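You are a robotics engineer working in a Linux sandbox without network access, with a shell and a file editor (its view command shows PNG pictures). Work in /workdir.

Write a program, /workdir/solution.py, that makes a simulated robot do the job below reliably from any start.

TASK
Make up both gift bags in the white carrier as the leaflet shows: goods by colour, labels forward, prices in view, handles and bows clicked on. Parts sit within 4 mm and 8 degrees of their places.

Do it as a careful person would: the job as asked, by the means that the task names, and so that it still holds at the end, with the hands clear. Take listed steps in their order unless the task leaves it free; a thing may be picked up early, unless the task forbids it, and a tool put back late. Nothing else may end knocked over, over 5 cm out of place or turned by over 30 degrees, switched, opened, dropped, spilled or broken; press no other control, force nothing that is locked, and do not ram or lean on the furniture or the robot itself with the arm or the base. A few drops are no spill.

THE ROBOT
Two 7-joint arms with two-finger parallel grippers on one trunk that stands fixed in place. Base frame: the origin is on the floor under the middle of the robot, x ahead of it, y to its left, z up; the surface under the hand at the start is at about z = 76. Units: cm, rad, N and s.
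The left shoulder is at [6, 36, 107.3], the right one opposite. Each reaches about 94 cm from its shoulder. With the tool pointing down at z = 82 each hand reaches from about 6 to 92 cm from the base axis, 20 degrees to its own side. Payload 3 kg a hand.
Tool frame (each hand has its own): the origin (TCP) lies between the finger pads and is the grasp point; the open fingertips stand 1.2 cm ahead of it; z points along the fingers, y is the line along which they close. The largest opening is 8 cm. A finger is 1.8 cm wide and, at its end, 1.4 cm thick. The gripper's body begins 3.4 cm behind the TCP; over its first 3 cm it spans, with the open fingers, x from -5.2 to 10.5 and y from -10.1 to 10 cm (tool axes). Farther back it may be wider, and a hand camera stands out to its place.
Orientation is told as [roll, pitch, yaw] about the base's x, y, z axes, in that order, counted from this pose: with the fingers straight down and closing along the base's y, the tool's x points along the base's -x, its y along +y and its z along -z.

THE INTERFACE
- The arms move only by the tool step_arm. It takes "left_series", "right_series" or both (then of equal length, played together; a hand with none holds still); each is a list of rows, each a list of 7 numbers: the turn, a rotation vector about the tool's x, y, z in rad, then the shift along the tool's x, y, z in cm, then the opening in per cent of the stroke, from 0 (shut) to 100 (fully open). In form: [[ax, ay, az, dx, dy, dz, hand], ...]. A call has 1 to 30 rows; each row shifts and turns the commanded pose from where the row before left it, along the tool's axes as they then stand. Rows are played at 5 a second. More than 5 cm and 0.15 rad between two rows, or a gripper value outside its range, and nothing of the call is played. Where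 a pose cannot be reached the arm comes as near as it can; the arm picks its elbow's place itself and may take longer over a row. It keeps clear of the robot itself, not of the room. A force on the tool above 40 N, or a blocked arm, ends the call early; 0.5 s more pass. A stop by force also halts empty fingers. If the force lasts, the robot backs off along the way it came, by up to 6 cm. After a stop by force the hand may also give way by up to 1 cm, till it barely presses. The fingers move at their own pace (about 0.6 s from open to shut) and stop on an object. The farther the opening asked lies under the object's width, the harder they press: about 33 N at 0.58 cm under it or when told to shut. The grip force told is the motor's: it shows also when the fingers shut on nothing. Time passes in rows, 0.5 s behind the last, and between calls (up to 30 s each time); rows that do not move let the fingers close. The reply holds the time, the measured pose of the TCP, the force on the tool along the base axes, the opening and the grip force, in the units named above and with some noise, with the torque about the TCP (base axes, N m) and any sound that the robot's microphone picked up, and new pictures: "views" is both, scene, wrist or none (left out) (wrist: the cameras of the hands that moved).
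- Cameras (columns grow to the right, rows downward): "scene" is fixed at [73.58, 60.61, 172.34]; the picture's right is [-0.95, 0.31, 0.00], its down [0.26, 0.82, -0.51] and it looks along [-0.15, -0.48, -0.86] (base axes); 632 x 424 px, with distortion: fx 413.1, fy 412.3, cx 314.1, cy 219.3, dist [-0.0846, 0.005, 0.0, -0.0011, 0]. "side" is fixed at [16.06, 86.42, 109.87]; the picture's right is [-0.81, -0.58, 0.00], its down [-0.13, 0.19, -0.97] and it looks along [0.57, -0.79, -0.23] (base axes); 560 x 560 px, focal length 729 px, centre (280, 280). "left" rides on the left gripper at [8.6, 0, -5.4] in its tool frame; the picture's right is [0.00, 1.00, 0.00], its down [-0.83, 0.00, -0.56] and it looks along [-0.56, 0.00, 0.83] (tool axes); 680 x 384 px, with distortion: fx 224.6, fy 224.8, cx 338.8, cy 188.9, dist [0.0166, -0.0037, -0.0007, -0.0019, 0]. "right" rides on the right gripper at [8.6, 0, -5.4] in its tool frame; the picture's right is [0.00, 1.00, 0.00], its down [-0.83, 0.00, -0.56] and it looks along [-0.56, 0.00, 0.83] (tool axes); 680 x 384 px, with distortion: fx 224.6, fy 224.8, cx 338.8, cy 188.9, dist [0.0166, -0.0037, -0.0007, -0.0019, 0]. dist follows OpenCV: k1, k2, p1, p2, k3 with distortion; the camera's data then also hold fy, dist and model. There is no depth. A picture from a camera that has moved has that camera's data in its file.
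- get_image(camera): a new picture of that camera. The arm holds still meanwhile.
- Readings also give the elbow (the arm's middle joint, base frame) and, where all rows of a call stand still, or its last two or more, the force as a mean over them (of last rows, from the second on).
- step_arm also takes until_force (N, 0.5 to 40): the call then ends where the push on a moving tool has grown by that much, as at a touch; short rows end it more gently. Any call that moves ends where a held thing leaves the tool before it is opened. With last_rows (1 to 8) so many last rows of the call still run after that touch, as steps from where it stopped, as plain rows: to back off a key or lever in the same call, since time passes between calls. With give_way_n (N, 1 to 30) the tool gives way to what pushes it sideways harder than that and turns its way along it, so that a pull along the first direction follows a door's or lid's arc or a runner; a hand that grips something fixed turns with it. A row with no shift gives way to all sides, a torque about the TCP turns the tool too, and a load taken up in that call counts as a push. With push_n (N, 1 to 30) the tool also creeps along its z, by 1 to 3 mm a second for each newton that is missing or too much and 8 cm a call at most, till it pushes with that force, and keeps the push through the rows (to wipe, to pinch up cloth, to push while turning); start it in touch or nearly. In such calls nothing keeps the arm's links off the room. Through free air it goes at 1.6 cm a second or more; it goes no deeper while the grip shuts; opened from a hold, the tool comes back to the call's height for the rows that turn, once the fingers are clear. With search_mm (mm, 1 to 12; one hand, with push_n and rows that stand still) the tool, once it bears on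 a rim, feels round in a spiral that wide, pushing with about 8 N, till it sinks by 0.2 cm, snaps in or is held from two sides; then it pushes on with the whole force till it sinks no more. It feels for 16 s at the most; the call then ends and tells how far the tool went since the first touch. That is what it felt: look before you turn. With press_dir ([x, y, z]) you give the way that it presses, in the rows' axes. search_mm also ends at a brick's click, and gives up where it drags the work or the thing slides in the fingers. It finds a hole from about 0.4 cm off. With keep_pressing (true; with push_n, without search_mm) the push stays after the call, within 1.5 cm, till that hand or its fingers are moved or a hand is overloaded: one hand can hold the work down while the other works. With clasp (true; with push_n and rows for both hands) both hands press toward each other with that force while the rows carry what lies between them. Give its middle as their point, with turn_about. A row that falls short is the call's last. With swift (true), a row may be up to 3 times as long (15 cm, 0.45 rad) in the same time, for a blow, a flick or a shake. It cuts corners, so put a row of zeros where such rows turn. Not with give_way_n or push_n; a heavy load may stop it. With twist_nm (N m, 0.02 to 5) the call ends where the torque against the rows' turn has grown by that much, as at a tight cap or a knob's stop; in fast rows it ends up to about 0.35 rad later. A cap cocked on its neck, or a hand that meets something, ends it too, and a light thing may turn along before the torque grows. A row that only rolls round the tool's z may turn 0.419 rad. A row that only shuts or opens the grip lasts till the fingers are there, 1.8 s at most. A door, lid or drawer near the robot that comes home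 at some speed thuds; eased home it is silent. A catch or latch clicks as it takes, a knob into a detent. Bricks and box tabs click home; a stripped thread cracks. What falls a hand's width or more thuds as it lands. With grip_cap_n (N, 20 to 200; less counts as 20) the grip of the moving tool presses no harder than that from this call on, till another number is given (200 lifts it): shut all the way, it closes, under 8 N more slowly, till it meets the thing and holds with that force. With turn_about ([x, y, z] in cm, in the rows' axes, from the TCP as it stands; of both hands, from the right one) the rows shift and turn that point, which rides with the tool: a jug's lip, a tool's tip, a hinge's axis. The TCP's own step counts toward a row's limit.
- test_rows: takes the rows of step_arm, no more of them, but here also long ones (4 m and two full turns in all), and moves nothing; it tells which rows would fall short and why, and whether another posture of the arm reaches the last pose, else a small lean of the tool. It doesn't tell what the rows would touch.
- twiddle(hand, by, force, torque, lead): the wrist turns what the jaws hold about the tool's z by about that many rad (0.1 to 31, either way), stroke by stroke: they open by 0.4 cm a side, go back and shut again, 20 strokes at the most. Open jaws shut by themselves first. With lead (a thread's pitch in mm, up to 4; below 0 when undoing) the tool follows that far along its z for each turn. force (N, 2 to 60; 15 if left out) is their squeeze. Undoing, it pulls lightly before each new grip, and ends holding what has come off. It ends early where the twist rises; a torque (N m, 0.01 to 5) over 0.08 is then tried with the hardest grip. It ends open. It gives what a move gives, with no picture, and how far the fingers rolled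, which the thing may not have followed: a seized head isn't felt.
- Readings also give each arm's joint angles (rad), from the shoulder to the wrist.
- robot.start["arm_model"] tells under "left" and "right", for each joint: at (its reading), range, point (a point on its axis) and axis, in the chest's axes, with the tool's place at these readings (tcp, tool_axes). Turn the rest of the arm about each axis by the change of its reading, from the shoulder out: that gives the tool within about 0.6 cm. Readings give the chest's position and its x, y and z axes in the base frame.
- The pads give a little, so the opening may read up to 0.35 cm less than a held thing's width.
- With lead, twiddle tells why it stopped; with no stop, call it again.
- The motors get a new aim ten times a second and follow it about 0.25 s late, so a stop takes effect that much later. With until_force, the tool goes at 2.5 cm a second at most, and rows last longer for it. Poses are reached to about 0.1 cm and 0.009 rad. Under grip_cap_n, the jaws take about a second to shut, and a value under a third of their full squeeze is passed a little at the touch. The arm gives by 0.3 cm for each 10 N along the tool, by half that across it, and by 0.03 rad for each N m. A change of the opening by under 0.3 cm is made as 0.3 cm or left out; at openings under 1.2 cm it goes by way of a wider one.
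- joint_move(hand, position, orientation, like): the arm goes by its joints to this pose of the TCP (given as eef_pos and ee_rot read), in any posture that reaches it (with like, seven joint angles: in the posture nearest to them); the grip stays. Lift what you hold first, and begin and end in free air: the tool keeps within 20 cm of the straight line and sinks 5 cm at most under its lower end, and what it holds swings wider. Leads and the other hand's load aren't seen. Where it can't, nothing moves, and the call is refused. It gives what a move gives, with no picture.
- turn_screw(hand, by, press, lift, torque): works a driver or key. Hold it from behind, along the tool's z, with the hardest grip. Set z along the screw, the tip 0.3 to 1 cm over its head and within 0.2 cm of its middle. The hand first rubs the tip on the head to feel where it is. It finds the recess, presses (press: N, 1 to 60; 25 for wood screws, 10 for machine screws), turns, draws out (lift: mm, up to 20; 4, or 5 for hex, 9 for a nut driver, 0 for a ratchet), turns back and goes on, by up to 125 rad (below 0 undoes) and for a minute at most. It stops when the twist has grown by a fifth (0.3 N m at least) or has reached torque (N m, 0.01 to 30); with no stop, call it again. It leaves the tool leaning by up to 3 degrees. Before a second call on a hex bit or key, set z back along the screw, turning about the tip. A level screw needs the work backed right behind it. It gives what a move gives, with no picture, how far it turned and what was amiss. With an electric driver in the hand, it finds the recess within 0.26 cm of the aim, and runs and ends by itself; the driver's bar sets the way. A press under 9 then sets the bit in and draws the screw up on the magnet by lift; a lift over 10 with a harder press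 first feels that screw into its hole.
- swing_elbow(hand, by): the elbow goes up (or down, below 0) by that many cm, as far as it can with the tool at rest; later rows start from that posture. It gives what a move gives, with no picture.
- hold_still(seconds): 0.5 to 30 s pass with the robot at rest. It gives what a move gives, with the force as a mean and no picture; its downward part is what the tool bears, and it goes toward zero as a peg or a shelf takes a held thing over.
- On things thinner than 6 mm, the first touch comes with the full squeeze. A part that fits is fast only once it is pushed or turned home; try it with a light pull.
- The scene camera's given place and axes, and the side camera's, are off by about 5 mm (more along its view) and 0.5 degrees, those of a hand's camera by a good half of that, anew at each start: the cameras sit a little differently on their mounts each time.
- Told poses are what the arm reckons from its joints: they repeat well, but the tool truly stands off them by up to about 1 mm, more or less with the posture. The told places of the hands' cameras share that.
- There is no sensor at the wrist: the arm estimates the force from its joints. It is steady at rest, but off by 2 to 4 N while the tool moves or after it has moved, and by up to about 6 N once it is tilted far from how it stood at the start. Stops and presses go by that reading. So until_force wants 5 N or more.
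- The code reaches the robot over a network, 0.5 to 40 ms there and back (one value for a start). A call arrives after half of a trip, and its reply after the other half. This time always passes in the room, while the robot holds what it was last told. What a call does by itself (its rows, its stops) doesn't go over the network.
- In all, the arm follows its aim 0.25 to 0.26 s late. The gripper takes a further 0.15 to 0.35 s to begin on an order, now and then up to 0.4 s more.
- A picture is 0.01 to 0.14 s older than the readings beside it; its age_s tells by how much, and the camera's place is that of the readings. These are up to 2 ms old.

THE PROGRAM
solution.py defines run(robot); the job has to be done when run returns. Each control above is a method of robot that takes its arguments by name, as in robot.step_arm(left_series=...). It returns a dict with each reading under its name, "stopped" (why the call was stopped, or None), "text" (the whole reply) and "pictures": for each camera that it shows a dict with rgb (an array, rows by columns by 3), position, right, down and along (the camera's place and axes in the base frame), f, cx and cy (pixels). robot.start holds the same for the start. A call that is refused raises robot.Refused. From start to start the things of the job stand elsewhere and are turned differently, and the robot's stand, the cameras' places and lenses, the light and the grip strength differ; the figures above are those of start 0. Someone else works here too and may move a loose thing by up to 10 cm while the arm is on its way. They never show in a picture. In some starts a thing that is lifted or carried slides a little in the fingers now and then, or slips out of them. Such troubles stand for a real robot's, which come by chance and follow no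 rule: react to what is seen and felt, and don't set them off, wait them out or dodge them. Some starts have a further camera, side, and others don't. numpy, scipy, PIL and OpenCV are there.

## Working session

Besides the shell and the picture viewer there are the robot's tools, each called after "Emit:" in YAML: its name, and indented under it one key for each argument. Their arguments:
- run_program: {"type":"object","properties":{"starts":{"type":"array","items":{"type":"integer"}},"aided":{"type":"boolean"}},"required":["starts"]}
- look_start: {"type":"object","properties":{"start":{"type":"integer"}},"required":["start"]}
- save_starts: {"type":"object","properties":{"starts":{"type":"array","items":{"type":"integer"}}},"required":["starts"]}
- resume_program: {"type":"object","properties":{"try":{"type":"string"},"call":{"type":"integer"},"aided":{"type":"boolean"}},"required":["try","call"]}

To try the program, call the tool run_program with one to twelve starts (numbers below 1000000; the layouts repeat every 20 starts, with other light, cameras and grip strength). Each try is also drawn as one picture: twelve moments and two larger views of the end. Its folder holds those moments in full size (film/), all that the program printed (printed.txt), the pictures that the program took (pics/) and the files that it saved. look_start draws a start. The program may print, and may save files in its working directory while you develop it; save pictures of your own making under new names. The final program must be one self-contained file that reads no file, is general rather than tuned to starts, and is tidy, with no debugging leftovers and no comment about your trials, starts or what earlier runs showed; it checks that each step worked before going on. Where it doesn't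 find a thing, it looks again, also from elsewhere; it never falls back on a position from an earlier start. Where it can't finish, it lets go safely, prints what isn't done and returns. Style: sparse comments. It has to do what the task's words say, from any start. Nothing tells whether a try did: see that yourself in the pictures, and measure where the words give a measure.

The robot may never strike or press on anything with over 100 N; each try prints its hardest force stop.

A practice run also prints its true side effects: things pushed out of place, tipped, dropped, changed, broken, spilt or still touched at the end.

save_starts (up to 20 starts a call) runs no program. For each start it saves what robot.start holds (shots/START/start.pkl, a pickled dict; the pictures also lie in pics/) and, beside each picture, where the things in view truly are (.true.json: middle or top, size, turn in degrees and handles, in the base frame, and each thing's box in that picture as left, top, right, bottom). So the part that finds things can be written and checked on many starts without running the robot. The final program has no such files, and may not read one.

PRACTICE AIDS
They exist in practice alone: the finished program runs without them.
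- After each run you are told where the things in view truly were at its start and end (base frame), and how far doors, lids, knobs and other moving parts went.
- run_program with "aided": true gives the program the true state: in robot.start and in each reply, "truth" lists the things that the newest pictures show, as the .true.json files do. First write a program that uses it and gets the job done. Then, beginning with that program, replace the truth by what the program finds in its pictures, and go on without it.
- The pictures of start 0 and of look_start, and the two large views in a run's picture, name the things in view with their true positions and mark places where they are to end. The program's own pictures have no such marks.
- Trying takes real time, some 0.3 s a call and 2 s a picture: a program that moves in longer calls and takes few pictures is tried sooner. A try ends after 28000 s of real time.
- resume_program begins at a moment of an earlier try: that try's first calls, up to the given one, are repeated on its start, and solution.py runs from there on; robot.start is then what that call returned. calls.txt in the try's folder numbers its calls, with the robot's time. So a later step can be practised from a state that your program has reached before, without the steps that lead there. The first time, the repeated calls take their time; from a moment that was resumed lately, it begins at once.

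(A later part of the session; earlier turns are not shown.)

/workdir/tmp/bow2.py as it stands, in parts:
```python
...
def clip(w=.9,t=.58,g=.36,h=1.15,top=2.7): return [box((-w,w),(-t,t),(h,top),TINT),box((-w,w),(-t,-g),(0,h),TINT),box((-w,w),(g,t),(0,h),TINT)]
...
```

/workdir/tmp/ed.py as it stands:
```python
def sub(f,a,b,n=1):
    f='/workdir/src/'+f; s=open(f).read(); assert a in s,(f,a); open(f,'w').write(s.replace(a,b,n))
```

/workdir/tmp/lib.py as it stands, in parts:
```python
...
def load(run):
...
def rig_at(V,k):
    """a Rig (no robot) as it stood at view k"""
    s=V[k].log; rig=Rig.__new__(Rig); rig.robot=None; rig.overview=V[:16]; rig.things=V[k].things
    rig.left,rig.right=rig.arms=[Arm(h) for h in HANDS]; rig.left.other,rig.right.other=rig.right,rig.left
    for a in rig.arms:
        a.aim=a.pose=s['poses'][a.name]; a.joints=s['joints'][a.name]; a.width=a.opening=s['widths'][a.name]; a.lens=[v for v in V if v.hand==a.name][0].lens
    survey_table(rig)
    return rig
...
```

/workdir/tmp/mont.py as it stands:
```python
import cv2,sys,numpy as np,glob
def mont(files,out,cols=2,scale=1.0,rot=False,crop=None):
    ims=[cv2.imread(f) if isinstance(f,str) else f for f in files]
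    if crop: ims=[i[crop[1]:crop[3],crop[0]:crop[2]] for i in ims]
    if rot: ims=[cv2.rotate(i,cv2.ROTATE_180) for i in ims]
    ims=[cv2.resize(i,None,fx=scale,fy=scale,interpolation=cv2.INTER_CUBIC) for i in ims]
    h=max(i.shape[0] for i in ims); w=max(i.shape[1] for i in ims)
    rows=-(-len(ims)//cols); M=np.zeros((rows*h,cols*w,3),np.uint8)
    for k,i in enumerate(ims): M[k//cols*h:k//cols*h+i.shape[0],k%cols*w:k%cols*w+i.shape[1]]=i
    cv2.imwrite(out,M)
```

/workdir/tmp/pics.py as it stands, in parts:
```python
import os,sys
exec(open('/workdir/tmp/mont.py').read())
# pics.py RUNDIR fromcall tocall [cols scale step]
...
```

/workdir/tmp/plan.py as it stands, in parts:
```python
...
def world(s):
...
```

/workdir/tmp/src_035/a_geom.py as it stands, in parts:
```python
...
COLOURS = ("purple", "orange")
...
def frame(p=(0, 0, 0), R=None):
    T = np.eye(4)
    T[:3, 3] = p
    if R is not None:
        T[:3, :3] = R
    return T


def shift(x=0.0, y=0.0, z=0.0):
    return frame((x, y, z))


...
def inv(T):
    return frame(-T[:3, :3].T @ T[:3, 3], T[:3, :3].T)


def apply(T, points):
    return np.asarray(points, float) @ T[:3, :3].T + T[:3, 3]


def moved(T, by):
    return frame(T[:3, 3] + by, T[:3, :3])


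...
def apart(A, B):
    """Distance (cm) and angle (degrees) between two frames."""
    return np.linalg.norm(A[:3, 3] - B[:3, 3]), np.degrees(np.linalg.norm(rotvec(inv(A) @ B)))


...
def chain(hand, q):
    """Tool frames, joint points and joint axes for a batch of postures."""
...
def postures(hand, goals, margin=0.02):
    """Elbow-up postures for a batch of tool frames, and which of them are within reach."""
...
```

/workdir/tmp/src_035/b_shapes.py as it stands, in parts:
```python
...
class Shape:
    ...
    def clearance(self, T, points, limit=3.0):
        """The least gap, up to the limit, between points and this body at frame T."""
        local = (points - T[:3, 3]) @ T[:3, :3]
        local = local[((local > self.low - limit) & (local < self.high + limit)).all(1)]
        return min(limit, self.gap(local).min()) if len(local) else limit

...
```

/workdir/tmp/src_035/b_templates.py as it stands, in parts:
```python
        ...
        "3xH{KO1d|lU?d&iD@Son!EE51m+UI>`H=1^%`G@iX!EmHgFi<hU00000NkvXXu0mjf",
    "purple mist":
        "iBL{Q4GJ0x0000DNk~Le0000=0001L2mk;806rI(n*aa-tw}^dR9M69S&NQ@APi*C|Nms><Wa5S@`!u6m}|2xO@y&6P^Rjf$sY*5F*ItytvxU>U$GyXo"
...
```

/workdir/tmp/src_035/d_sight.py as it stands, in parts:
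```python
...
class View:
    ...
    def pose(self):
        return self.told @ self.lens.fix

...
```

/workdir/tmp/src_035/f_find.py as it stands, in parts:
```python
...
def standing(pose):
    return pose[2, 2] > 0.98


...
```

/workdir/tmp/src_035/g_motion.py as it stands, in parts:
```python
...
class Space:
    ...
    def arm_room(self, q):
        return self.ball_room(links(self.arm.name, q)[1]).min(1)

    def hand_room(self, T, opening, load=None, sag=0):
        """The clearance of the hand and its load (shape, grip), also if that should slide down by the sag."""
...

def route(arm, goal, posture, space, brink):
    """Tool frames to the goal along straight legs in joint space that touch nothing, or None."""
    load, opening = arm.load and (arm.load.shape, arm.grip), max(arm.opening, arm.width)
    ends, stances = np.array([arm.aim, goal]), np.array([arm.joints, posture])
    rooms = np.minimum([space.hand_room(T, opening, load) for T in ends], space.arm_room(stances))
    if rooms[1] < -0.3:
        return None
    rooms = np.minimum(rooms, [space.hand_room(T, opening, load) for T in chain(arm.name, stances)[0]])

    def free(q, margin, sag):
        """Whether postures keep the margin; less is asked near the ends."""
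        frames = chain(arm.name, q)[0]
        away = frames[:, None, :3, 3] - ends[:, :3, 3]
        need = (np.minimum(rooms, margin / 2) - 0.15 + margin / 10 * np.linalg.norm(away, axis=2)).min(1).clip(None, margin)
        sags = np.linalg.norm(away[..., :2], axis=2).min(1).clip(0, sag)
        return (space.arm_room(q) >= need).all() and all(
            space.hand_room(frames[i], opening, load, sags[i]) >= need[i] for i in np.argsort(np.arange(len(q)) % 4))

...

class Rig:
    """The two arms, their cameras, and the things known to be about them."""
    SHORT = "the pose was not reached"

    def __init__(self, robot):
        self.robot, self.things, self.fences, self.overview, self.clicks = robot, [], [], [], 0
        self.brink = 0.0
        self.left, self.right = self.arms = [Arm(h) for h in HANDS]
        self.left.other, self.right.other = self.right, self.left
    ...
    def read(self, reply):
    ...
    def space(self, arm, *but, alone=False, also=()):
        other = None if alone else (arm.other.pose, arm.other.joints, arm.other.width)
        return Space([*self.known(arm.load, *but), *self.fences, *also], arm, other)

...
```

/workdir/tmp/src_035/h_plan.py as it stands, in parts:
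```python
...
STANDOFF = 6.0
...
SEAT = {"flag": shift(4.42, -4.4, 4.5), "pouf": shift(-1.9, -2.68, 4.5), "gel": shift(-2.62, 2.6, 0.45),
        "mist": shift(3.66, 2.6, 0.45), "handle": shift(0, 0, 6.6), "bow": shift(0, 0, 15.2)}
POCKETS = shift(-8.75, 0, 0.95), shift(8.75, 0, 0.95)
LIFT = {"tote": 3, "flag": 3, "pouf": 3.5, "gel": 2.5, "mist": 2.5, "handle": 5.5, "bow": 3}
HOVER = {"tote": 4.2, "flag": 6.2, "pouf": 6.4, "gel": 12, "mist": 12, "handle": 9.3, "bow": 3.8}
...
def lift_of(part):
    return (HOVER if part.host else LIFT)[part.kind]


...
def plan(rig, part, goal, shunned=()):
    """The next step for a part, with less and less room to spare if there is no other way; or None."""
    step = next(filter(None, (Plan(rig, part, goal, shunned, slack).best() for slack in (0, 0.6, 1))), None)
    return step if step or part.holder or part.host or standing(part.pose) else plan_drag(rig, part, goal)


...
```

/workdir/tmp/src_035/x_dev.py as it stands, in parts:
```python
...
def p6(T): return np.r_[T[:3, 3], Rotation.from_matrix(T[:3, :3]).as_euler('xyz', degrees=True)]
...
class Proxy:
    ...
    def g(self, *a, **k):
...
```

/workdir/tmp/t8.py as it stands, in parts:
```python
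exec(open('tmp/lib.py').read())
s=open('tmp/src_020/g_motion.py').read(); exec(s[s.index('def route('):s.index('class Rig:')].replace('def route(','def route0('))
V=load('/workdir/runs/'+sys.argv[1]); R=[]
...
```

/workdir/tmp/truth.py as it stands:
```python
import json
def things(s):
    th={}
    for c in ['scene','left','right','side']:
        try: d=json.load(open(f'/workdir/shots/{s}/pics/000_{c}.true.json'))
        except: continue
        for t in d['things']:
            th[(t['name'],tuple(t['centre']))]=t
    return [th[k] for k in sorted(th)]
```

View /workdir/tmp/m.png

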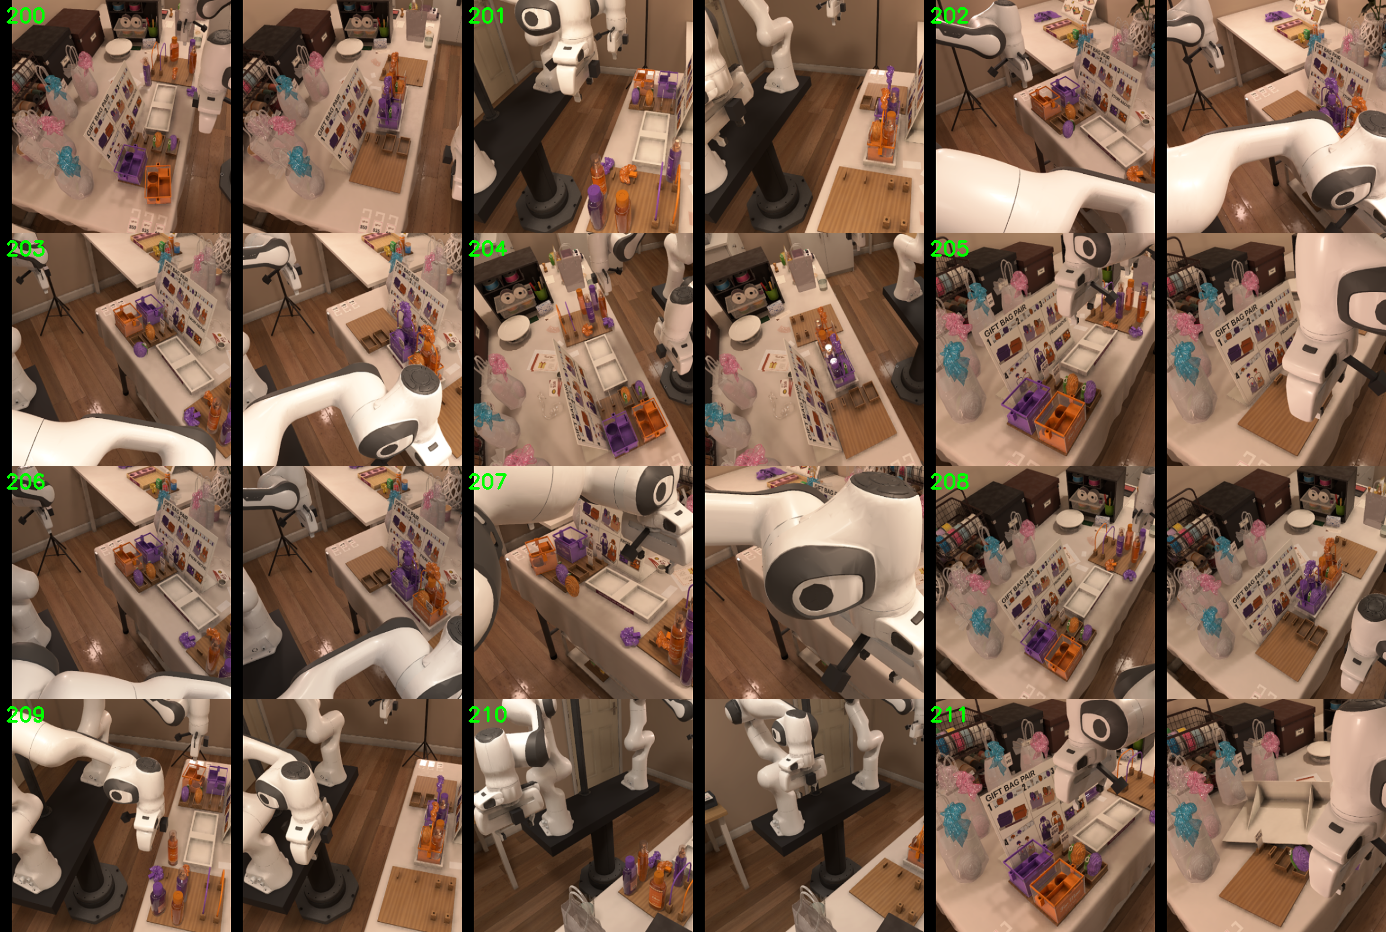

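```bash
cd /workdir && cat tmp/plan.py tmp/lib.py; cat tmp/ed.py; python - <<'EOF'
import glob,os
exec(open('tmp/mont.py').read())
ims=[]
for s in (207,210):
    d=f'runs/035_start{s}/pics/'
    fs=sorted((f for f in os.listdir(d) if f.endswith('png')),key=lambda f:int(f.split('_')[0]))
    for f in fs[-6:]:
        im=cv2.rotate(cv2.imread(d+f),cv2.ROTATE_180); cv2.putText(im,f'{s} {f}',(10,40),0,1,(0,255,0),2); ims.append(im)
mont(ims,'tmp/m.png',4,0.45)
EOF
```

```text
exec(open('tmp/lib.py').read())
RUN={int(r.split('start')[1])%20:r for r in glob.glob('runs/00[789]*')}
def world(s):
    rig=Rig(type('R',(),{'start':pickle.load(open(f'shots/{s}/start.pkl','rb'))})); rig.overview=load(RUN[s])[:16]
    D=[Thing(*t[:3]) for t in pickle.load(open(f'tmp/det{s}.pkl','rb'))]; T=[Thing(*t) for t in pickle.load(open(f'tmp/true{s}.pkl','rb'))]
    rig.things=T+[t for t in D if t.kind in('leaflet','tray','board')]; survey_table(rig)
    for t in T:
        if t.kind=='flag': t.pose=upright(*t.pose[:3,3],heading(t.pose[:3,0]))
        if t.kind=='bow' or t.kind=='mist' and not standing(t.pose):
            t.pose=[d for d in D if d.name==t.name][0].pose
            if t.kind=='mist': t.pose=t.pose@turn(EZ,heading(t.pose[2,:2])-90)
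    for f,c in zip(sorted([t for t in T if t.kind=='flag'],key=lambda t:t.pose[0,3]),('orange','purple')): f.name=c+' flag'
    return rig,{t.name:t for t in rig.things}
def simulate(rig,p,goal):
    txt=''
    for _ in range(8):
        st=plan(rig,p,goal)
        if st is None: txt+='!!NONE'; break
        if st.action=='drag': txt+='drag%s '%(st.pose-p.pose)[:2,3].round(); p.pose=st.pose; continue
        if not p.holder: txt+='%s(%.1f w%.1f%s)'%(st.arm.name[0].upper(),st.cost,st.grasp.width,'~'*(st.grasp.use==SHIFTS)); a,g=st.arm,st.grasp
        elif st.action=='seat': break
        elif st.action=='rest':
            p.holder.load=None; p.holder=None; p.pose=st.pose; txt+='_%d,%d%s_'%(*p.middle[:2],'' if standing(p.pose) else 'ly')
            if goal is None and standing(p.pose): break
            continue
        else: p.holder.load=None; a,g=p.holder.other,st.taken; p.pose=st.pose; txt+='>'+a.name[0].upper()+'%.0f'%np.degrees(np.arccos(-g.frame[2,2]))
        p.holder=a; a.load=p; a.grasp=g; a.grip=inv(g.frame)
    if p.holder: p.holder.load=None; p.holder=None
    return txt
if __name__=='__main__':
  for s in map(int,sys.argv[2:]):
    rig,by=world(s); out=[]; t0=time.time()
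    for p in rig.things:
        if p.kind=='mist' and not standing(p.pose) and (sys.argv[1]=='all' or 'mist' in sys.argv[1]): out.append('early '+simulate(rig,p,None))
    for k in ('tote','flag','pouf','gel','mist','handle','bow'):
        for c in (('orange','purple') if k in('tote','flag','pouf') else COLOURS):
            p=by[c+' '+k]; goal=by['carrier'].pose@POCKETS[COLOURS.index(c)] if k=='tote' else by[c+(' handle' if k=='bow' else ' tote')].pose@SEAT[k]
            if sys.argv[1]=='all' or k in sys.argv[1]: out.append(c[0]+'.'+k[:2]+' '+simulate(rig,p,goal))
            p.pose=goal
    print(s,'%.0fs e%d'%(time.time()-t0,rig.brink),' '.join(o for o in out),flush=True)
import pickle,sys,time,glob,os
sys.path.insert(0,'/workdir/tmp')
from mont import mont
for _f in sorted(glob.glob('/workdir/src/[a-m]_*.py')): exec(compile(open(_f).read(),_f,'exec'))
np.set_printoptions(precision=2,suppress=True,linewidth=170)
def bright(a,g=0.7): return np.clip((a/255.)**g*255,0,255).astype(np.uint8)
def oldviews(S):
    out=[]
    for s in S:
        L=Lens(); sc=[(fingers(round(s['w'],1)),s['T'])]
        if 'poses' in s:
            o='left' if s['hand']=='right' else 'right'; sc+=[(fingers(round(s['widths'][o],1)),s['poses'][o]),(PALM,s['poses'][o])]
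        v=View(s['pic'],L,sc); L.fix=inv(v.told)@s['C']; L.white=np.float32({'left':(195,162,140),'right':(190,176,160)}[s['hand']]); v.tag=s['tag']; out.append(v)
    return out
def overlay(v,items,z=2,others=(),crop=True,size=None,text=''):
    im=cv2.resize(bright(v.raw[...,::-1]),None,fx=z,fy=z,interpolation=cv2.INTER_CUBIC); U=[]
    for k,(sh,T) in enumerate(items):
        P=outline(sh,T,v.pose[:3,3])[0]
        if len(P): P=P[v.shows(P,[b for j,b in enumerate(items) if j!=k]+list(others))]
        for u in (v.project(P)+.5)*z-.5: cv2.circle(im,(int(round(u[0]*8)),int(round(u[1]*8))),6,[(0,255,0),(255,255,0),(0,0,255)][min(k,1)],-1,cv2.LINE_AA,3)
        if k==0: U=v.project(apply(T,sh.corners))*z
    if crop:
        lo,hi=np.clip(U.min(0),0,v.size*z),np.clip(U.max(0),0,v.size*z); c=(lo+hi)/2; r=int(max((hi-lo).max()/2*1.15,40))
        im=cv2.getRectSubPix(im,(2*r,2*r),(float(c[0]),float(c[1])))
        im=cv2.resize(im,(size or 480,)*2,interpolation=cv2.INTER_AREA if 2*r>(size or 480) else cv2.INTER_CUBIC)
    if v.pose[2,1]>-0.05: im=cv2.rotate(im,cv2.ROTATE_180)
    if text: cv2.putText(im,text,(5,16),0,0.5,(0,0,0),3); cv2.putText(im,text,(5,16),0,0.5,(0,255,255),1)
    return im
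def rect(v,T,plane,lim,ppc=40,grid=1,label=''):
    ax,val=plane; u=np.arange(lim[0],lim[1],1/ppc); w=np.arange(lim[3],lim[2],-1/ppc); U,V=np.meshgrid(u,w)
    P=np.stack({'z':[U,V,0*U+val],'y':[U,0*U+val,V],'x':[0*U+val,U,V]}[ax],-1)
    px=v.project(apply(T,P)).astype(np.float32)
    o=bright(cv2.remap(v.raw,px[...,0],px[...,1],cv2.INTER_CUBIC))[...,::-1].copy()
    for a in np.arange(np.ceil(lim[0]),lim[1],grid):
        for b in np.arange(np.ceil(lim[2]),lim[3],grid):
            cv2.drawMarker(o,(int(round((a-lim[0])*ppc)),int(round((lim[3]-b)*ppc))),(0,255,0) if a and b else (255,255,0),cv2.MARKER_CROSS,5,1)
        cv2.putText(o,'%g'%a,(int((a-lim[0])*ppc)-5,12),0,0.4,(255,0,0),1)
    for b in np.arange(np.ceil(lim[2]),lim[3],grid): cv2.putText(o,'%g'%b,(0,int((lim[3]-b)*ppc)+4),0,0.4,(255,0,0),1)
    cv2.putText(o,label+' %s=%g'%plane,(25,30),0,0.55,(0,0,0),2)
    return o
def p6(T): return np.r_[T[:3,3],Rotation.from_matrix(T[:3,:3]).as_euler('xyz',degrees=True)]
from truth import things as _things
NAMES={'gift tote':'tote','rose pouf':'pouf','shower gel':'gel','body mist':'mist','tote handle':'handle','clip bow':'bow','price flag':'flag','bag carrier':'carrier','bag leaflet':'leaflet'}
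def from_truth(ts):
    out=[]
    for t in ts:
        k=[v for n,v in NAMES.items() if n in t['name']]
        if not k: continue
        k=k[0]; c={'purple':'purple','violet':'purple','orange':'orange','citrus':'orange'}.get(t['name'].split()[0])
        if k=='leaflet': continue
        T=upright(*t['centre'],t['yaw'])@turn(EX,t['tilt'] if k!='flag' else -t['tilt'])@shift(0,0,-t['size'][2]/2)
        out.append(Thing(k,c,T))
    return out
OFFS={0:(0,0),1:(0,0),2:(5,5),3:(5,5),4:(0,0),5:(-5,-5),6:(0,10),7:(5,0),8:(5,5),9:(0,0),10:(5,0),11:(0,5),12:(5,5),13:(0,5),14:(5,-10),15:(-5,5),16:(5,-10),17:(0,-5),18:(0,-10),19:(-5,10)}
def load(run):
    run=glob.glob('/workdir/runs/%03d_*'%run)[0] if isinstance(run,int) else run
    V=[]; lenses={}
    for k,s in enumerate(pickle.load(open(run+'/log.pkl','rb'))):
        h=s['hand']; o='left' if h=='right' else 'right'
        if h not in lenses: lenses[h]=Lens(); lenses[h].fix,lenses[h].white=s['lens']
        sc=[(fingers(round(s['widths'][h],1)),s['poses'][h]),(fingers(round(s['widths'][o],1)),s['poses'][o]),(PALM,s['poses'][o])]
        v=View(dict(s['pic'],rgb=cv2.imdecode(s['png'],1)),lenses[h],sc); v.tag,v.id,v.hand,v.log=s['tag'],k,h,s; del s['png']
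        v.things=[Thing(*t) for t in s['things'] if t[0] in SHAPES]; V.append(v)
    return V
def upr(v,txt=True):
    a=bright(v.raw[...,::-1]).copy()
    if v.pose[2,1]>-0.05: a=cv2.rotate(a,cv2.ROTATE_180)
    if txt: cv2.putText(a,f"{v.id} {v.hand[0]} {v.tag}",(10,20),0,0.7,(0,255,0),2)
    return a
def get(v,name): return [t for t in v.things if t.name==name][0]
def truths(V):
    seen={}
    for v in V:
        for t in v.log['truth'] or []: seen[t['name'],tuple(t['centre'])]=t
    return list(seen.values())
def rig_at(V,k):
    """a Rig (no robot) as it stood at view k"""
    s=V[k].log; rig=Rig.__new__(Rig); rig.robot=None; rig.overview=V[:16]; rig.things=V[k].things
    rig.left,rig.right=rig.arms=[Arm(h) for h in HANDS]; rig.left.other,rig.right.other=rig.right,rig.left
    for a in rig.arms:
        a.aim=a.pose=s['poses'][a.name]; a.joints=s['joints'][a.name]; a.width=a.opening=s['widths'][a.name]; a.lens=[v for v in V if v.hand==a.name][0].lens
    survey_table(rig)
    return rig
def hold(rig,arm,part): arm.load,part.holder=part,arm; part.put(part.pose)
def sheet(ims,cols,f='/workdir/tmp/o.png'):
    h=max(i.shape[0] for i in ims); w=max(i.shape[1] for i in ims); rows=-(-len(ims)//cols); S=np.zeros((rows*h,cols*w,3),np.uint8)
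    for k,i in enumerate(ims): S[k//cols*h:k//cols*h+i.shape[0],k%cols*w:k%cols*w+i.shape[1]]=i
    cv2.imwrite(f,S)
def sub(f,a,b,n=1):
    f='/workdir/src/'+f; s=open(f).read(); assert a in s,(f,a); open(f,'w').write(s.replace(a,b,n))
```

View /workdir/tmp/m.png

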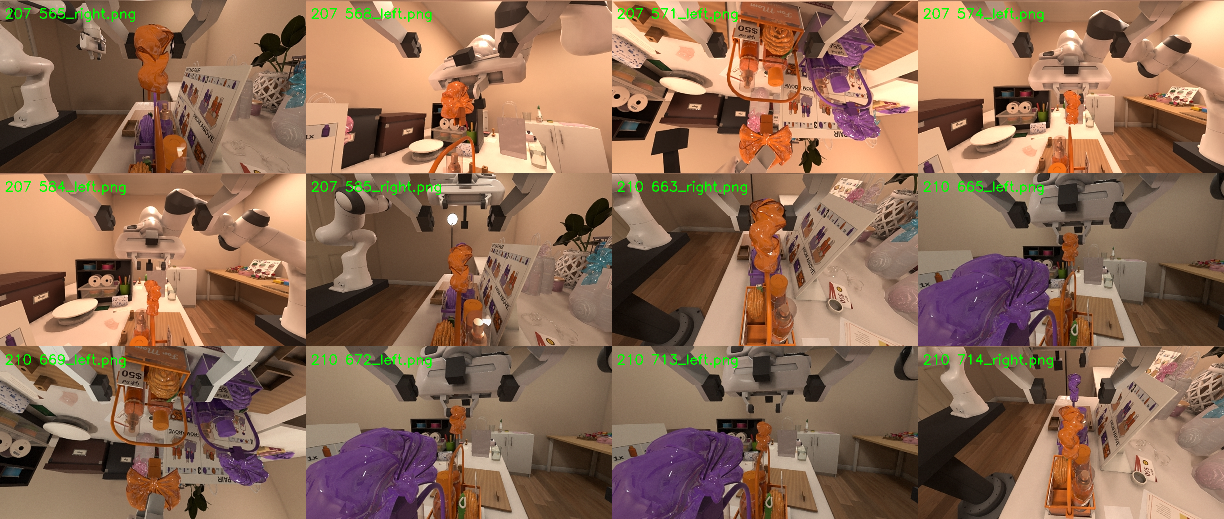

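```bash
cd /workdir && python - <<'EOF'
exec(open('tmp/ed.py').read())
sub('g_motion.py','''        """Whether postures keep the margin; less is asked near the ends."""
        frames = chain(arm.name, q)[0]
        away = frames[:, None, :3, 3] - ends[:, :3, 3]
        need = (np.minimum(rooms, margin / 2) - 0.15 + margin / 10 * np.linalg.norm(away, axis=2)).min(1).clip(None, margin)
        sags = np.linalg.norm(away[..., :2], axis=2).min(1).clip(0, sag)
''','''        """Whether the postures of a leg keep the margin; less is asked on the first and last bit of the whole way."""
        frames = chain(arm.name, q)[0]
        places, (first, last) = frames[:, None, :3, 3], ends[:, :3, 3]
        corners = places[[0, -1], 0]
        along = np.linalg.norm(corners - (first, last), axis=1) + np.linalg.norm(places - corners, axis=2)
        need = (np.minimum(rooms, margin / 2) - 0.15 + margin / 10 * along).min(1).clip(None, margin)
        sags = np.linalg.norm((places - (first, last))[..., :2], axis=2).min(1).clip(0, sag)
''')
sub('g_motion.py','''        places, (first, last) = frames[:, None, :3, 3], ends[:, :3, 3]
        corners = places[[0, -1], 0]
        along = np.linalg.norm(corners - (first, last), axis=1) + np.linalg.norm(places - corners, axis=2)
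''','''        places, corners = frames[:, None, :3, 3], frames[[0, -1], :3, 3]
        along = np.linalg.norm(corners - ends[:, :3, 3], axis=1) + np.linalg.norm(places - corners, axis=2)
''')
sub('g_motion.py','(places - (first, last))[..., :2]','(places - ends[:, :3, 3])[..., :2]')
EOF
cat > tmp/routes.py <<'EOF'
__name__='x'; exec(open('tmp/plan.py').read())
import re
new_route=route
src=open('tmp/src_035/g_motion.py').read(); exec(src[src.index('def route('):src.index('class Rig')].replace('def route(','def old_route('))
def put(rig,a,T,q=None):
    a.aim=a.pose=T; a.joints=postures(a.name,[T],0.02)[0][0] if q is None else q
    if a.load: a.load.pose=T@a.grip
def go(rig,a,goal,tag):
    q=next((q[0] for q,ok in (postures(a.name,[goal],m) for m in (0.08,0.02)) if ok[0]),None)
    if q is None: print(tag,'no posture'); return
    sp=rig.space(a); out=[]; load=a.load and (a.load.shape,a.grip)
    for f in (old_route,new_route):
        t=time.time(); p=f(a,goal,q,sp,rig.brink)
        if not p: out.append(None); continue
        P=np.array([a.aim,*p])[:,:3,3]; s=np.r_[0,np.cumsum(np.linalg.norm(np.diff(P,axis=0),axis=1))][1:]
        r=[sp.hand_room(T,max(a.opening,a.width),load) for T,x in zip(p,s) if 12<x<s[-1]-12]
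        out.append((len(p),round(float(min(r+[3])),1)))
    N[0]+=1
    if out[0]!=out[1] or out[0] is None or out[1][1]<1.1: print(tag,*out,flush=True)
    put(rig,a,goal,q)
def home(rig,a,tag):
    if apart(a.aim,a.home)[0]>1: go(rig,a,a.home,tag+' home')
def grab(a,p,g):
    put(rig,a,p.pose@g.frame); a.width=g.width; a.opening=0; p.holder=a; a.load=p; a.grasp=g; a.grip=inv(g.frame)
def drop(a):
    if a.load.holder is a: a.load.holder=None
    a.load=None; a.width=a.opening=a.grasp.opening; put(rig,a,a.aim@shift(0,0,-STANDOFF))
def sim(rig,p,goal,tag):
    for _ in range(8):
        st=plan(rig,p,goal)
        if st is None: print(tag,'NONE'); break
        a=st.arm; home(rig,a.other,tag)
        if st.action=='drag': p.pose=st.pose; continue
        if not p.holder:
            a.width=a.opening=st.grasp.opening; go(rig,a,p.pose@st.grasp.frame@shift(0,0,-STANDOFF),tag+' fetch'); grab(a,p,st.grasp); put(rig,a,moved(a.aim,(0,0,lift_of(p))))
        elif st.action=='seat':
            go(rig,a,moved(goal,(0,0,HOVER[p.kind]))@inv(a.grip),tag+' seat'); put(rig,a,goal@inv(a.grip)); drop(a); break
        elif st.action=='rest':
            go(rig,a,moved(st.pose,(0,0,LIFT[p.kind]))@inv(a.grip),tag+' rest'); put(rig,a,st.pose@inv(a.grip)); drop(a)
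            if goal is None and standing(p.pose): break
        else:
            go(rig,a,st.pose@inv(a.grip),tag+' pass'); b=a.other; b.width=b.opening=st.taken.opening
            go(rig,b,p.pose@st.taken.frame@shift(0,0,-STANDOFF),tag+' taker'); grab(b,p,st.taken); drop(a)
    for a in rig.arms:
        if a.load: drop(a)
for s in map(int,sys.argv[1:]):
    rig,by=world(s); N=[0]; t0=time.time()
    for a in rig.arms: put(rig,a,a.home)
    for p in rig.things:
        if p.kind=='mist' and not standing(p.pose): sim(rig,p,None,f'{s} early')
    for k in ('tote','flag','pouf','gel','mist','handle','bow'):
        for c in (('orange','purple') if k in('tote','flag','pouf') else COLOURS):
            p=by[c+' '+k]; goal=by['carrier'].pose@POCKETS[COLOURS.index(c)] if k=='tote' else by[c+(' handle' if k=='bow' else ' tote')].pose@SEAT[k]
            sim(rig,p,goal,f'{s} {p.name}'); p.pose=goal
    print(s,'routes',N[0],'%.0fs'%(time.time()-t0),flush=True)
EOF
nproc; export OMP_NUM_THREADS=1 OPENBLAS_NUM_THREADS=1; timeout 550 python tmp/routes.py 11
```

```text
2
11 early rest None None
11 routes 42 28s
```

```bash
cd /workdir && cat > tmp/r211.py <<'EOF'
import sys; sys.argv=sys.argv[:1]
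exec(open('tmp/routes.py').read())
V=load(36); rig=rig_at(V,21); p=get(V[21],'purple mist'); leaf=get(V[21],'leaflet'); pts=apply(leaf.pose,leaf.shape.skin)
pose0=p.pose
for a in rig.arms: put(rig,a,a.home)
for dy in (0,-0.3,0.3,0.6):
    p.pose=moved(pose0,(0,dy,0))
    st=plan(rig,p,None); a=st.arm; print(dy,st.action,st.cost,p6(st.grasp.frame))
    grab(a,p,st.grasp); put(rig,a,moved(a.aim,(0,0,lift_of(p))))
    st=plan(rig,p,None); goal=moved(st.pose,(0,0,2.5))@inv(a.grip); q=postures(a.name,[goal],0.08)[0][0]
    sp=rig.space(a); print(' room at start',sp.hand_room(a.aim,a.width,(p.shape,a.grip)),'arm',sp.arm_room(a.joints[None]))
    for f in (old_route,new_route):
        P=f(a,goal,q,sp,rig.brink)
        print('  ',P and [(*np.round(T[:3,3]).astype(int).tolist(),round(float(p.shape.clearance(T@a.grip,pts)),1)) for T in P[::2]])
    drop(a); put(rig,a,a.home)
EOF
export OMP_NUM_THREADS=1 OPENBLAS_NUM_THREADS=1; timeout 550 python tmp/r211.py; sed -n 78,135p src/i_look.py
```

```text
0 rest 22.584548009451467 [  0.77   1.34   7.09  -0.   -75.    60.  ]
 room at start -1.2861815940447654 arm [0.92]
   [(90, -7, 83, -1.1), (90, -9, 86, 1.1), (90, -12, 90, 3.0), (90, -14, 92, 3.0), (88, -12, 93, 3.0), (84, -9, 94, 0.8), (81, -7, 95, 3.0), (78, -6, 96, 3.0), (75, -4, 94, 3.0), (72, -2, 91, 3.0), (68, -1, 88, 3.0), (65, 0, 86, 3.0), (60, 1, 84, 3.0), (57, 1, 82, 3.0)]
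   [(90, -7, 83, -1.1), (90, -9, 86, 1.1), (90, -12, 90, 3.0), (90, -14, 92, 3.0), (87, -13, 95, 3.0), (84, -13, 98, 3.0), (80, -12, 100, 3.0), (76, -13, 102, 3.0), (71, -13, 103, 3.0), (68, -14, 104, 3.0), (67, -12, 102, 3.0), (66, -9, 98, 3.0), (65, -6, 95, 3.0), (63, -4, 91, 3.0), (61, -2, 88, 3.0), (59, 0, 85, 3.0), (57, 1, 82, 3.0)]
-0.3 rest 21.962505780606655 [  0.77   1.34   7.09  -0.   -75.    60.  ]
 room at start -1.2900839300563873 arm [0.82]
   [(90, -7, 83, -1.1), (90, -10, 86, 1.4), (90, -12, 90, 3.0), (90, -14, 92, 3.0), (88, -12, 93, 3.0), (84, -9, 94, 1.1), (81, -7, 95, 3.0), (78, -6, 96, 3.0), (75, -5, 94, 3.0), (72, -3, 91, 3.0), (68, -1, 88, 3.0), (65, 0, 86, 3.0), (60, 1, 84, 3.0), (57, 1, 82, 3.0)]
   [(90, -7, 83, -1.1), (90, -10, 86, 1.4), (90, -12, 90, 3.0), (90, -14, 92, 3.0), (87, -14, 95, 3.0), (84, -13, 98, 3.0), (80, -13, 100, 3.0), (76, -13, 102, 3.0), (71, -14, 103, 3.0), (68, -14, 104, 3.0), (67, -12, 102, 3.0), (66, -9, 98, 3.0), (65, -7, 95, 3.0), (63, -4, 91, 3.0), (61, -2, 88, 3.0), (59, 0, 85, 3.0), (57, 1, 82, 3.0)]
0.3 rest 19.957343748742556 [   0.77    1.34    7.09    0.     75.   -120.  ]
 room at start -1.2822792580331437 arm [0.86]
   [(90, -6, 83, -1.1), (90, -9, 86, 0.8), (90, -12, 90, 3.0), (90, -14, 92, 3.0), (87, -11, 92, 3.0), (84, -9, 92, 0.7), (81, -7, 92, 3.0), (78, -6, 92, 3.0), (75, -4, 91, 3.0), (71, -2, 89, 3.0), (67, -1, 88, 3.0), (63, 1, 86, 3.0), (58, 1, 85, 3.0), (57, 1, 84, 3.0), (57, 1, 82, 3.0)]
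   [(90, -6, 83, -1.1), (90, -9, 86, 0.8), (90, -12, 90, 3.0), (90, -14, 92, 3.0), (87, -13, 95, 3.0), (84, -12, 98, 3.0), (80, -12, 100, 3.0), (76, -12, 102, 3.0), (71, -13, 103, 3.0), (68, -14, 104, 3.0), (67, -12, 101, 3.0), (66, -9, 98, 3.0), (65, -7, 94, 3.0), (63, -4, 91, 3.0), (61, -2, 88, 3.0), (59, 0, 84, 3.0), (57, 1, 82, 3.0)]
0.6 rest 21.15963209354387 [  0.77   1.34   5.09  -0.   -75.    60.  ]
 room at start -1.2783769220215218 arm [0.53]
   None
   None
    skin = skin[(skin[:, 2] >= low) & (skin[:, 2] <= high)]
    return apply(thing.pose, skin[::max(1, len(skin) // 40)])


def clutter(leaflet):
    """The crowded ends of the table, which the leaflet stands among."""
    zones = [((86, 100), (-24, 20), (0, 33)), ((79, 88), (-28, -19), (0, 12)), ((78, 92), (5, 30), (0, 32)),
             ((70, 80), (7, 22), (0, 9)), ((-40, -21), (3, 20), (0, 32))]
    return Thing("clutter", None, leaflet.pose, Shape([box(*zone) for zone in zones], step=2.5))


def circuit(rig, lift=0):
    """A round of pictures, taken from above and in front of anything that may stand on the table."""
    views, arms = [], [arm for arm in rig.arms if not arm.load]
    if rig.known():
        rig.withdraw()
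    for arm in arms:
        if arm.pose[0, 3] > 42:
            rig.must(rig.slide(arm, moved(arm.aim, (0, 0, max(0, 113 - arm.aim[2, 3]))), 20))
    with rig.wary([box((49, 110), (-80, 70), (TABLE, 97.5)), box((78, 110), (-80, 70), (TABLE, 109))]):
        rig.park(arms[-1])
        for arm in arms:
            mirror, arm.opening = np.array([1, arm.side, 1]), 8.0
            for eye, target, roll in ROUND:
                if rig.reach(arm, facing(np.add(eye, (0, 2 * lift, lift)) * mirror, target * mirror, roll * arm.side)):
                    views.append(rig.shoot(arm))
            rig.park(arm)
    return views


def take_stock(rig):
    """Calibrates the cameras and finds the things of the job, the plainest first, with a second round if one is missed."""
    wanted = [Thing(kind) for kind in ("leaflet", "carrier", "flag", "flag")]
    wanted += [Thing(kind, colour) for kind in ("tote", "mist", "gel", "pouf", "handle", "bow") for colour in COLOURS]
    rig.things, rig.overview = wanted, circuit(rig)
    calibrate(rig.arms, rig.overview)
    for lift, margin in ((0, 0.17), (0, 0.16), (0, 0.08), (0, 0), (3, 0)):
        missed = [t for t in wanted if t.pose is None]
        if missed and lift:
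            rig.overview += circuit(rig, lift)
        for thing in missed:
            find(thing, rig.overview, rig.known(), margin)
    for kind, held, slots in (("tray", "flag", FLAG_SLOTS), ("board", "handle", HANDLE_SLOTS)):
        rig.things.append(find_stand(kind, [t for t in rig.known() if t.kind == held], slots, rig.overview, rig.known()))
    survey_table(rig)


def survey_table(rig):
    """Notes the table's front edge, and its crowded ends."""
    rig.fences = [clutter(t) for t in rig.known() if t.kind == "leaflet"]
    xs = np.arange(42.0, 70)
    level = np.isfinite(ground(rig, np.array([(x, y, TABLE) for x in xs for y in range(-20, 21, 2)]))).reshape(len(xs), -1)
    rig.brink = xs[np.argmax(level.mean(1) > 0.5)]
```

```bash
cd /workdir && python - <<'EOF'
exec(open('tmp/mont.py').read())
a=cv2.imread('runs/035_start211/film/10_1787s.png'); print(a.shape)
b=cv2.imread('runs/035_start211/film/04_316s.png')
c=cv2.rotate(cv2.imread('runs/035_start211/pics/063_right.png'),cv2.ROTATE_180)
d=cv2.rotate(cv2.imread('runs/035_start211/pics/059_right.png'),cv2.ROTATE_180)
f=lambda i:cv2.resize(i,(680,440))
cv2.imwrite('tmp/m.png',np.vstack([np.hstack([f(a[100:320,40:380]),f(b[70:290,40:380])]),np.hstack([c,d])]))
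EOF
sed -n '/^class Solid/,/^def box/p' src/b_shapes.py | head -150
```

```text
(400, 640, 3)
class Solid:
    """A convex piece. Its look: in the bag's colour, with plain edges, merely opaque, or see-through."""

    def __init__(self, corners, look):
        self.hull, self.look = ConvexHull(np.asarray(corners, float)), look
        self.corners = self.hull.points[self.hull.vertices]
        self.planes = self.hull.equations[np.unique(self.hull.equations.round(3) + 0.0, axis=0, return_index=True)[1]]

    def skin(self, step):
        points = []
        for a, b, c in self.hull.points[self.hull.simplices]:
            n = int(max(np.linalg.norm(b - a), np.linalg.norm(c - a), np.linalg.norm(c - b)) / step * 1.5) + 1
            i, j = np.nonzero(np.add.outer(np.arange(n + 1), np.arange(n + 1)) <= n)
            points.append(a + np.outer(i / n, b - a) + np.outer(j / n, c - a))
        return thin(np.vstack([self.corners] + points), step)

    def edges(self):
        normals = self.hull.equations[:, :3]
        return [edge(*self.hull.points[np.delete(face, k)], normals[i], normals[j], self.look)
                for i, face in enumerate(self.hull.simplices) for k, j in enumerate(self.hull.neighbors[i])
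                if j > i and normals[i] @ normals[j] < 0.9999]


def thin(points, step):
    return points[np.sort(np.unique(np.floor(points / step + 0.37), axis=0, return_index=True)[1])]


def edge(a, b, one, other, look):
    """Rows of point, tangent, both face normals and look along a straight edge."""
    n = max(1, round(np.linalg.norm(b - a) / 0.35))
    return np.c_[a + np.outer((np.arange(n) + 0.5) / n, b - a), np.tile(np.r_[unit(b - a), one, other, look], (n, 1))]


def mark(corners, normal, look=TINT):
    """The closed outline of a hole or a print on a face."""
    corners = np.asarray(corners, float)
    return np.vstack([edge(a, b, normal, normal, look) for a, b in zip(corners, np.roll(corners, -1, 0))])


def ring(x, y, z, r, sides=32, squash=1.0):
    a = (np.arange(sides) + 0.5) * 2 * np.pi / sides
    return np.c_[x + r * np.cos(a), y + r * squash * np.sin(a), np.full(sides, z)]


def box(xs, ys, zs, look=BULK):
```

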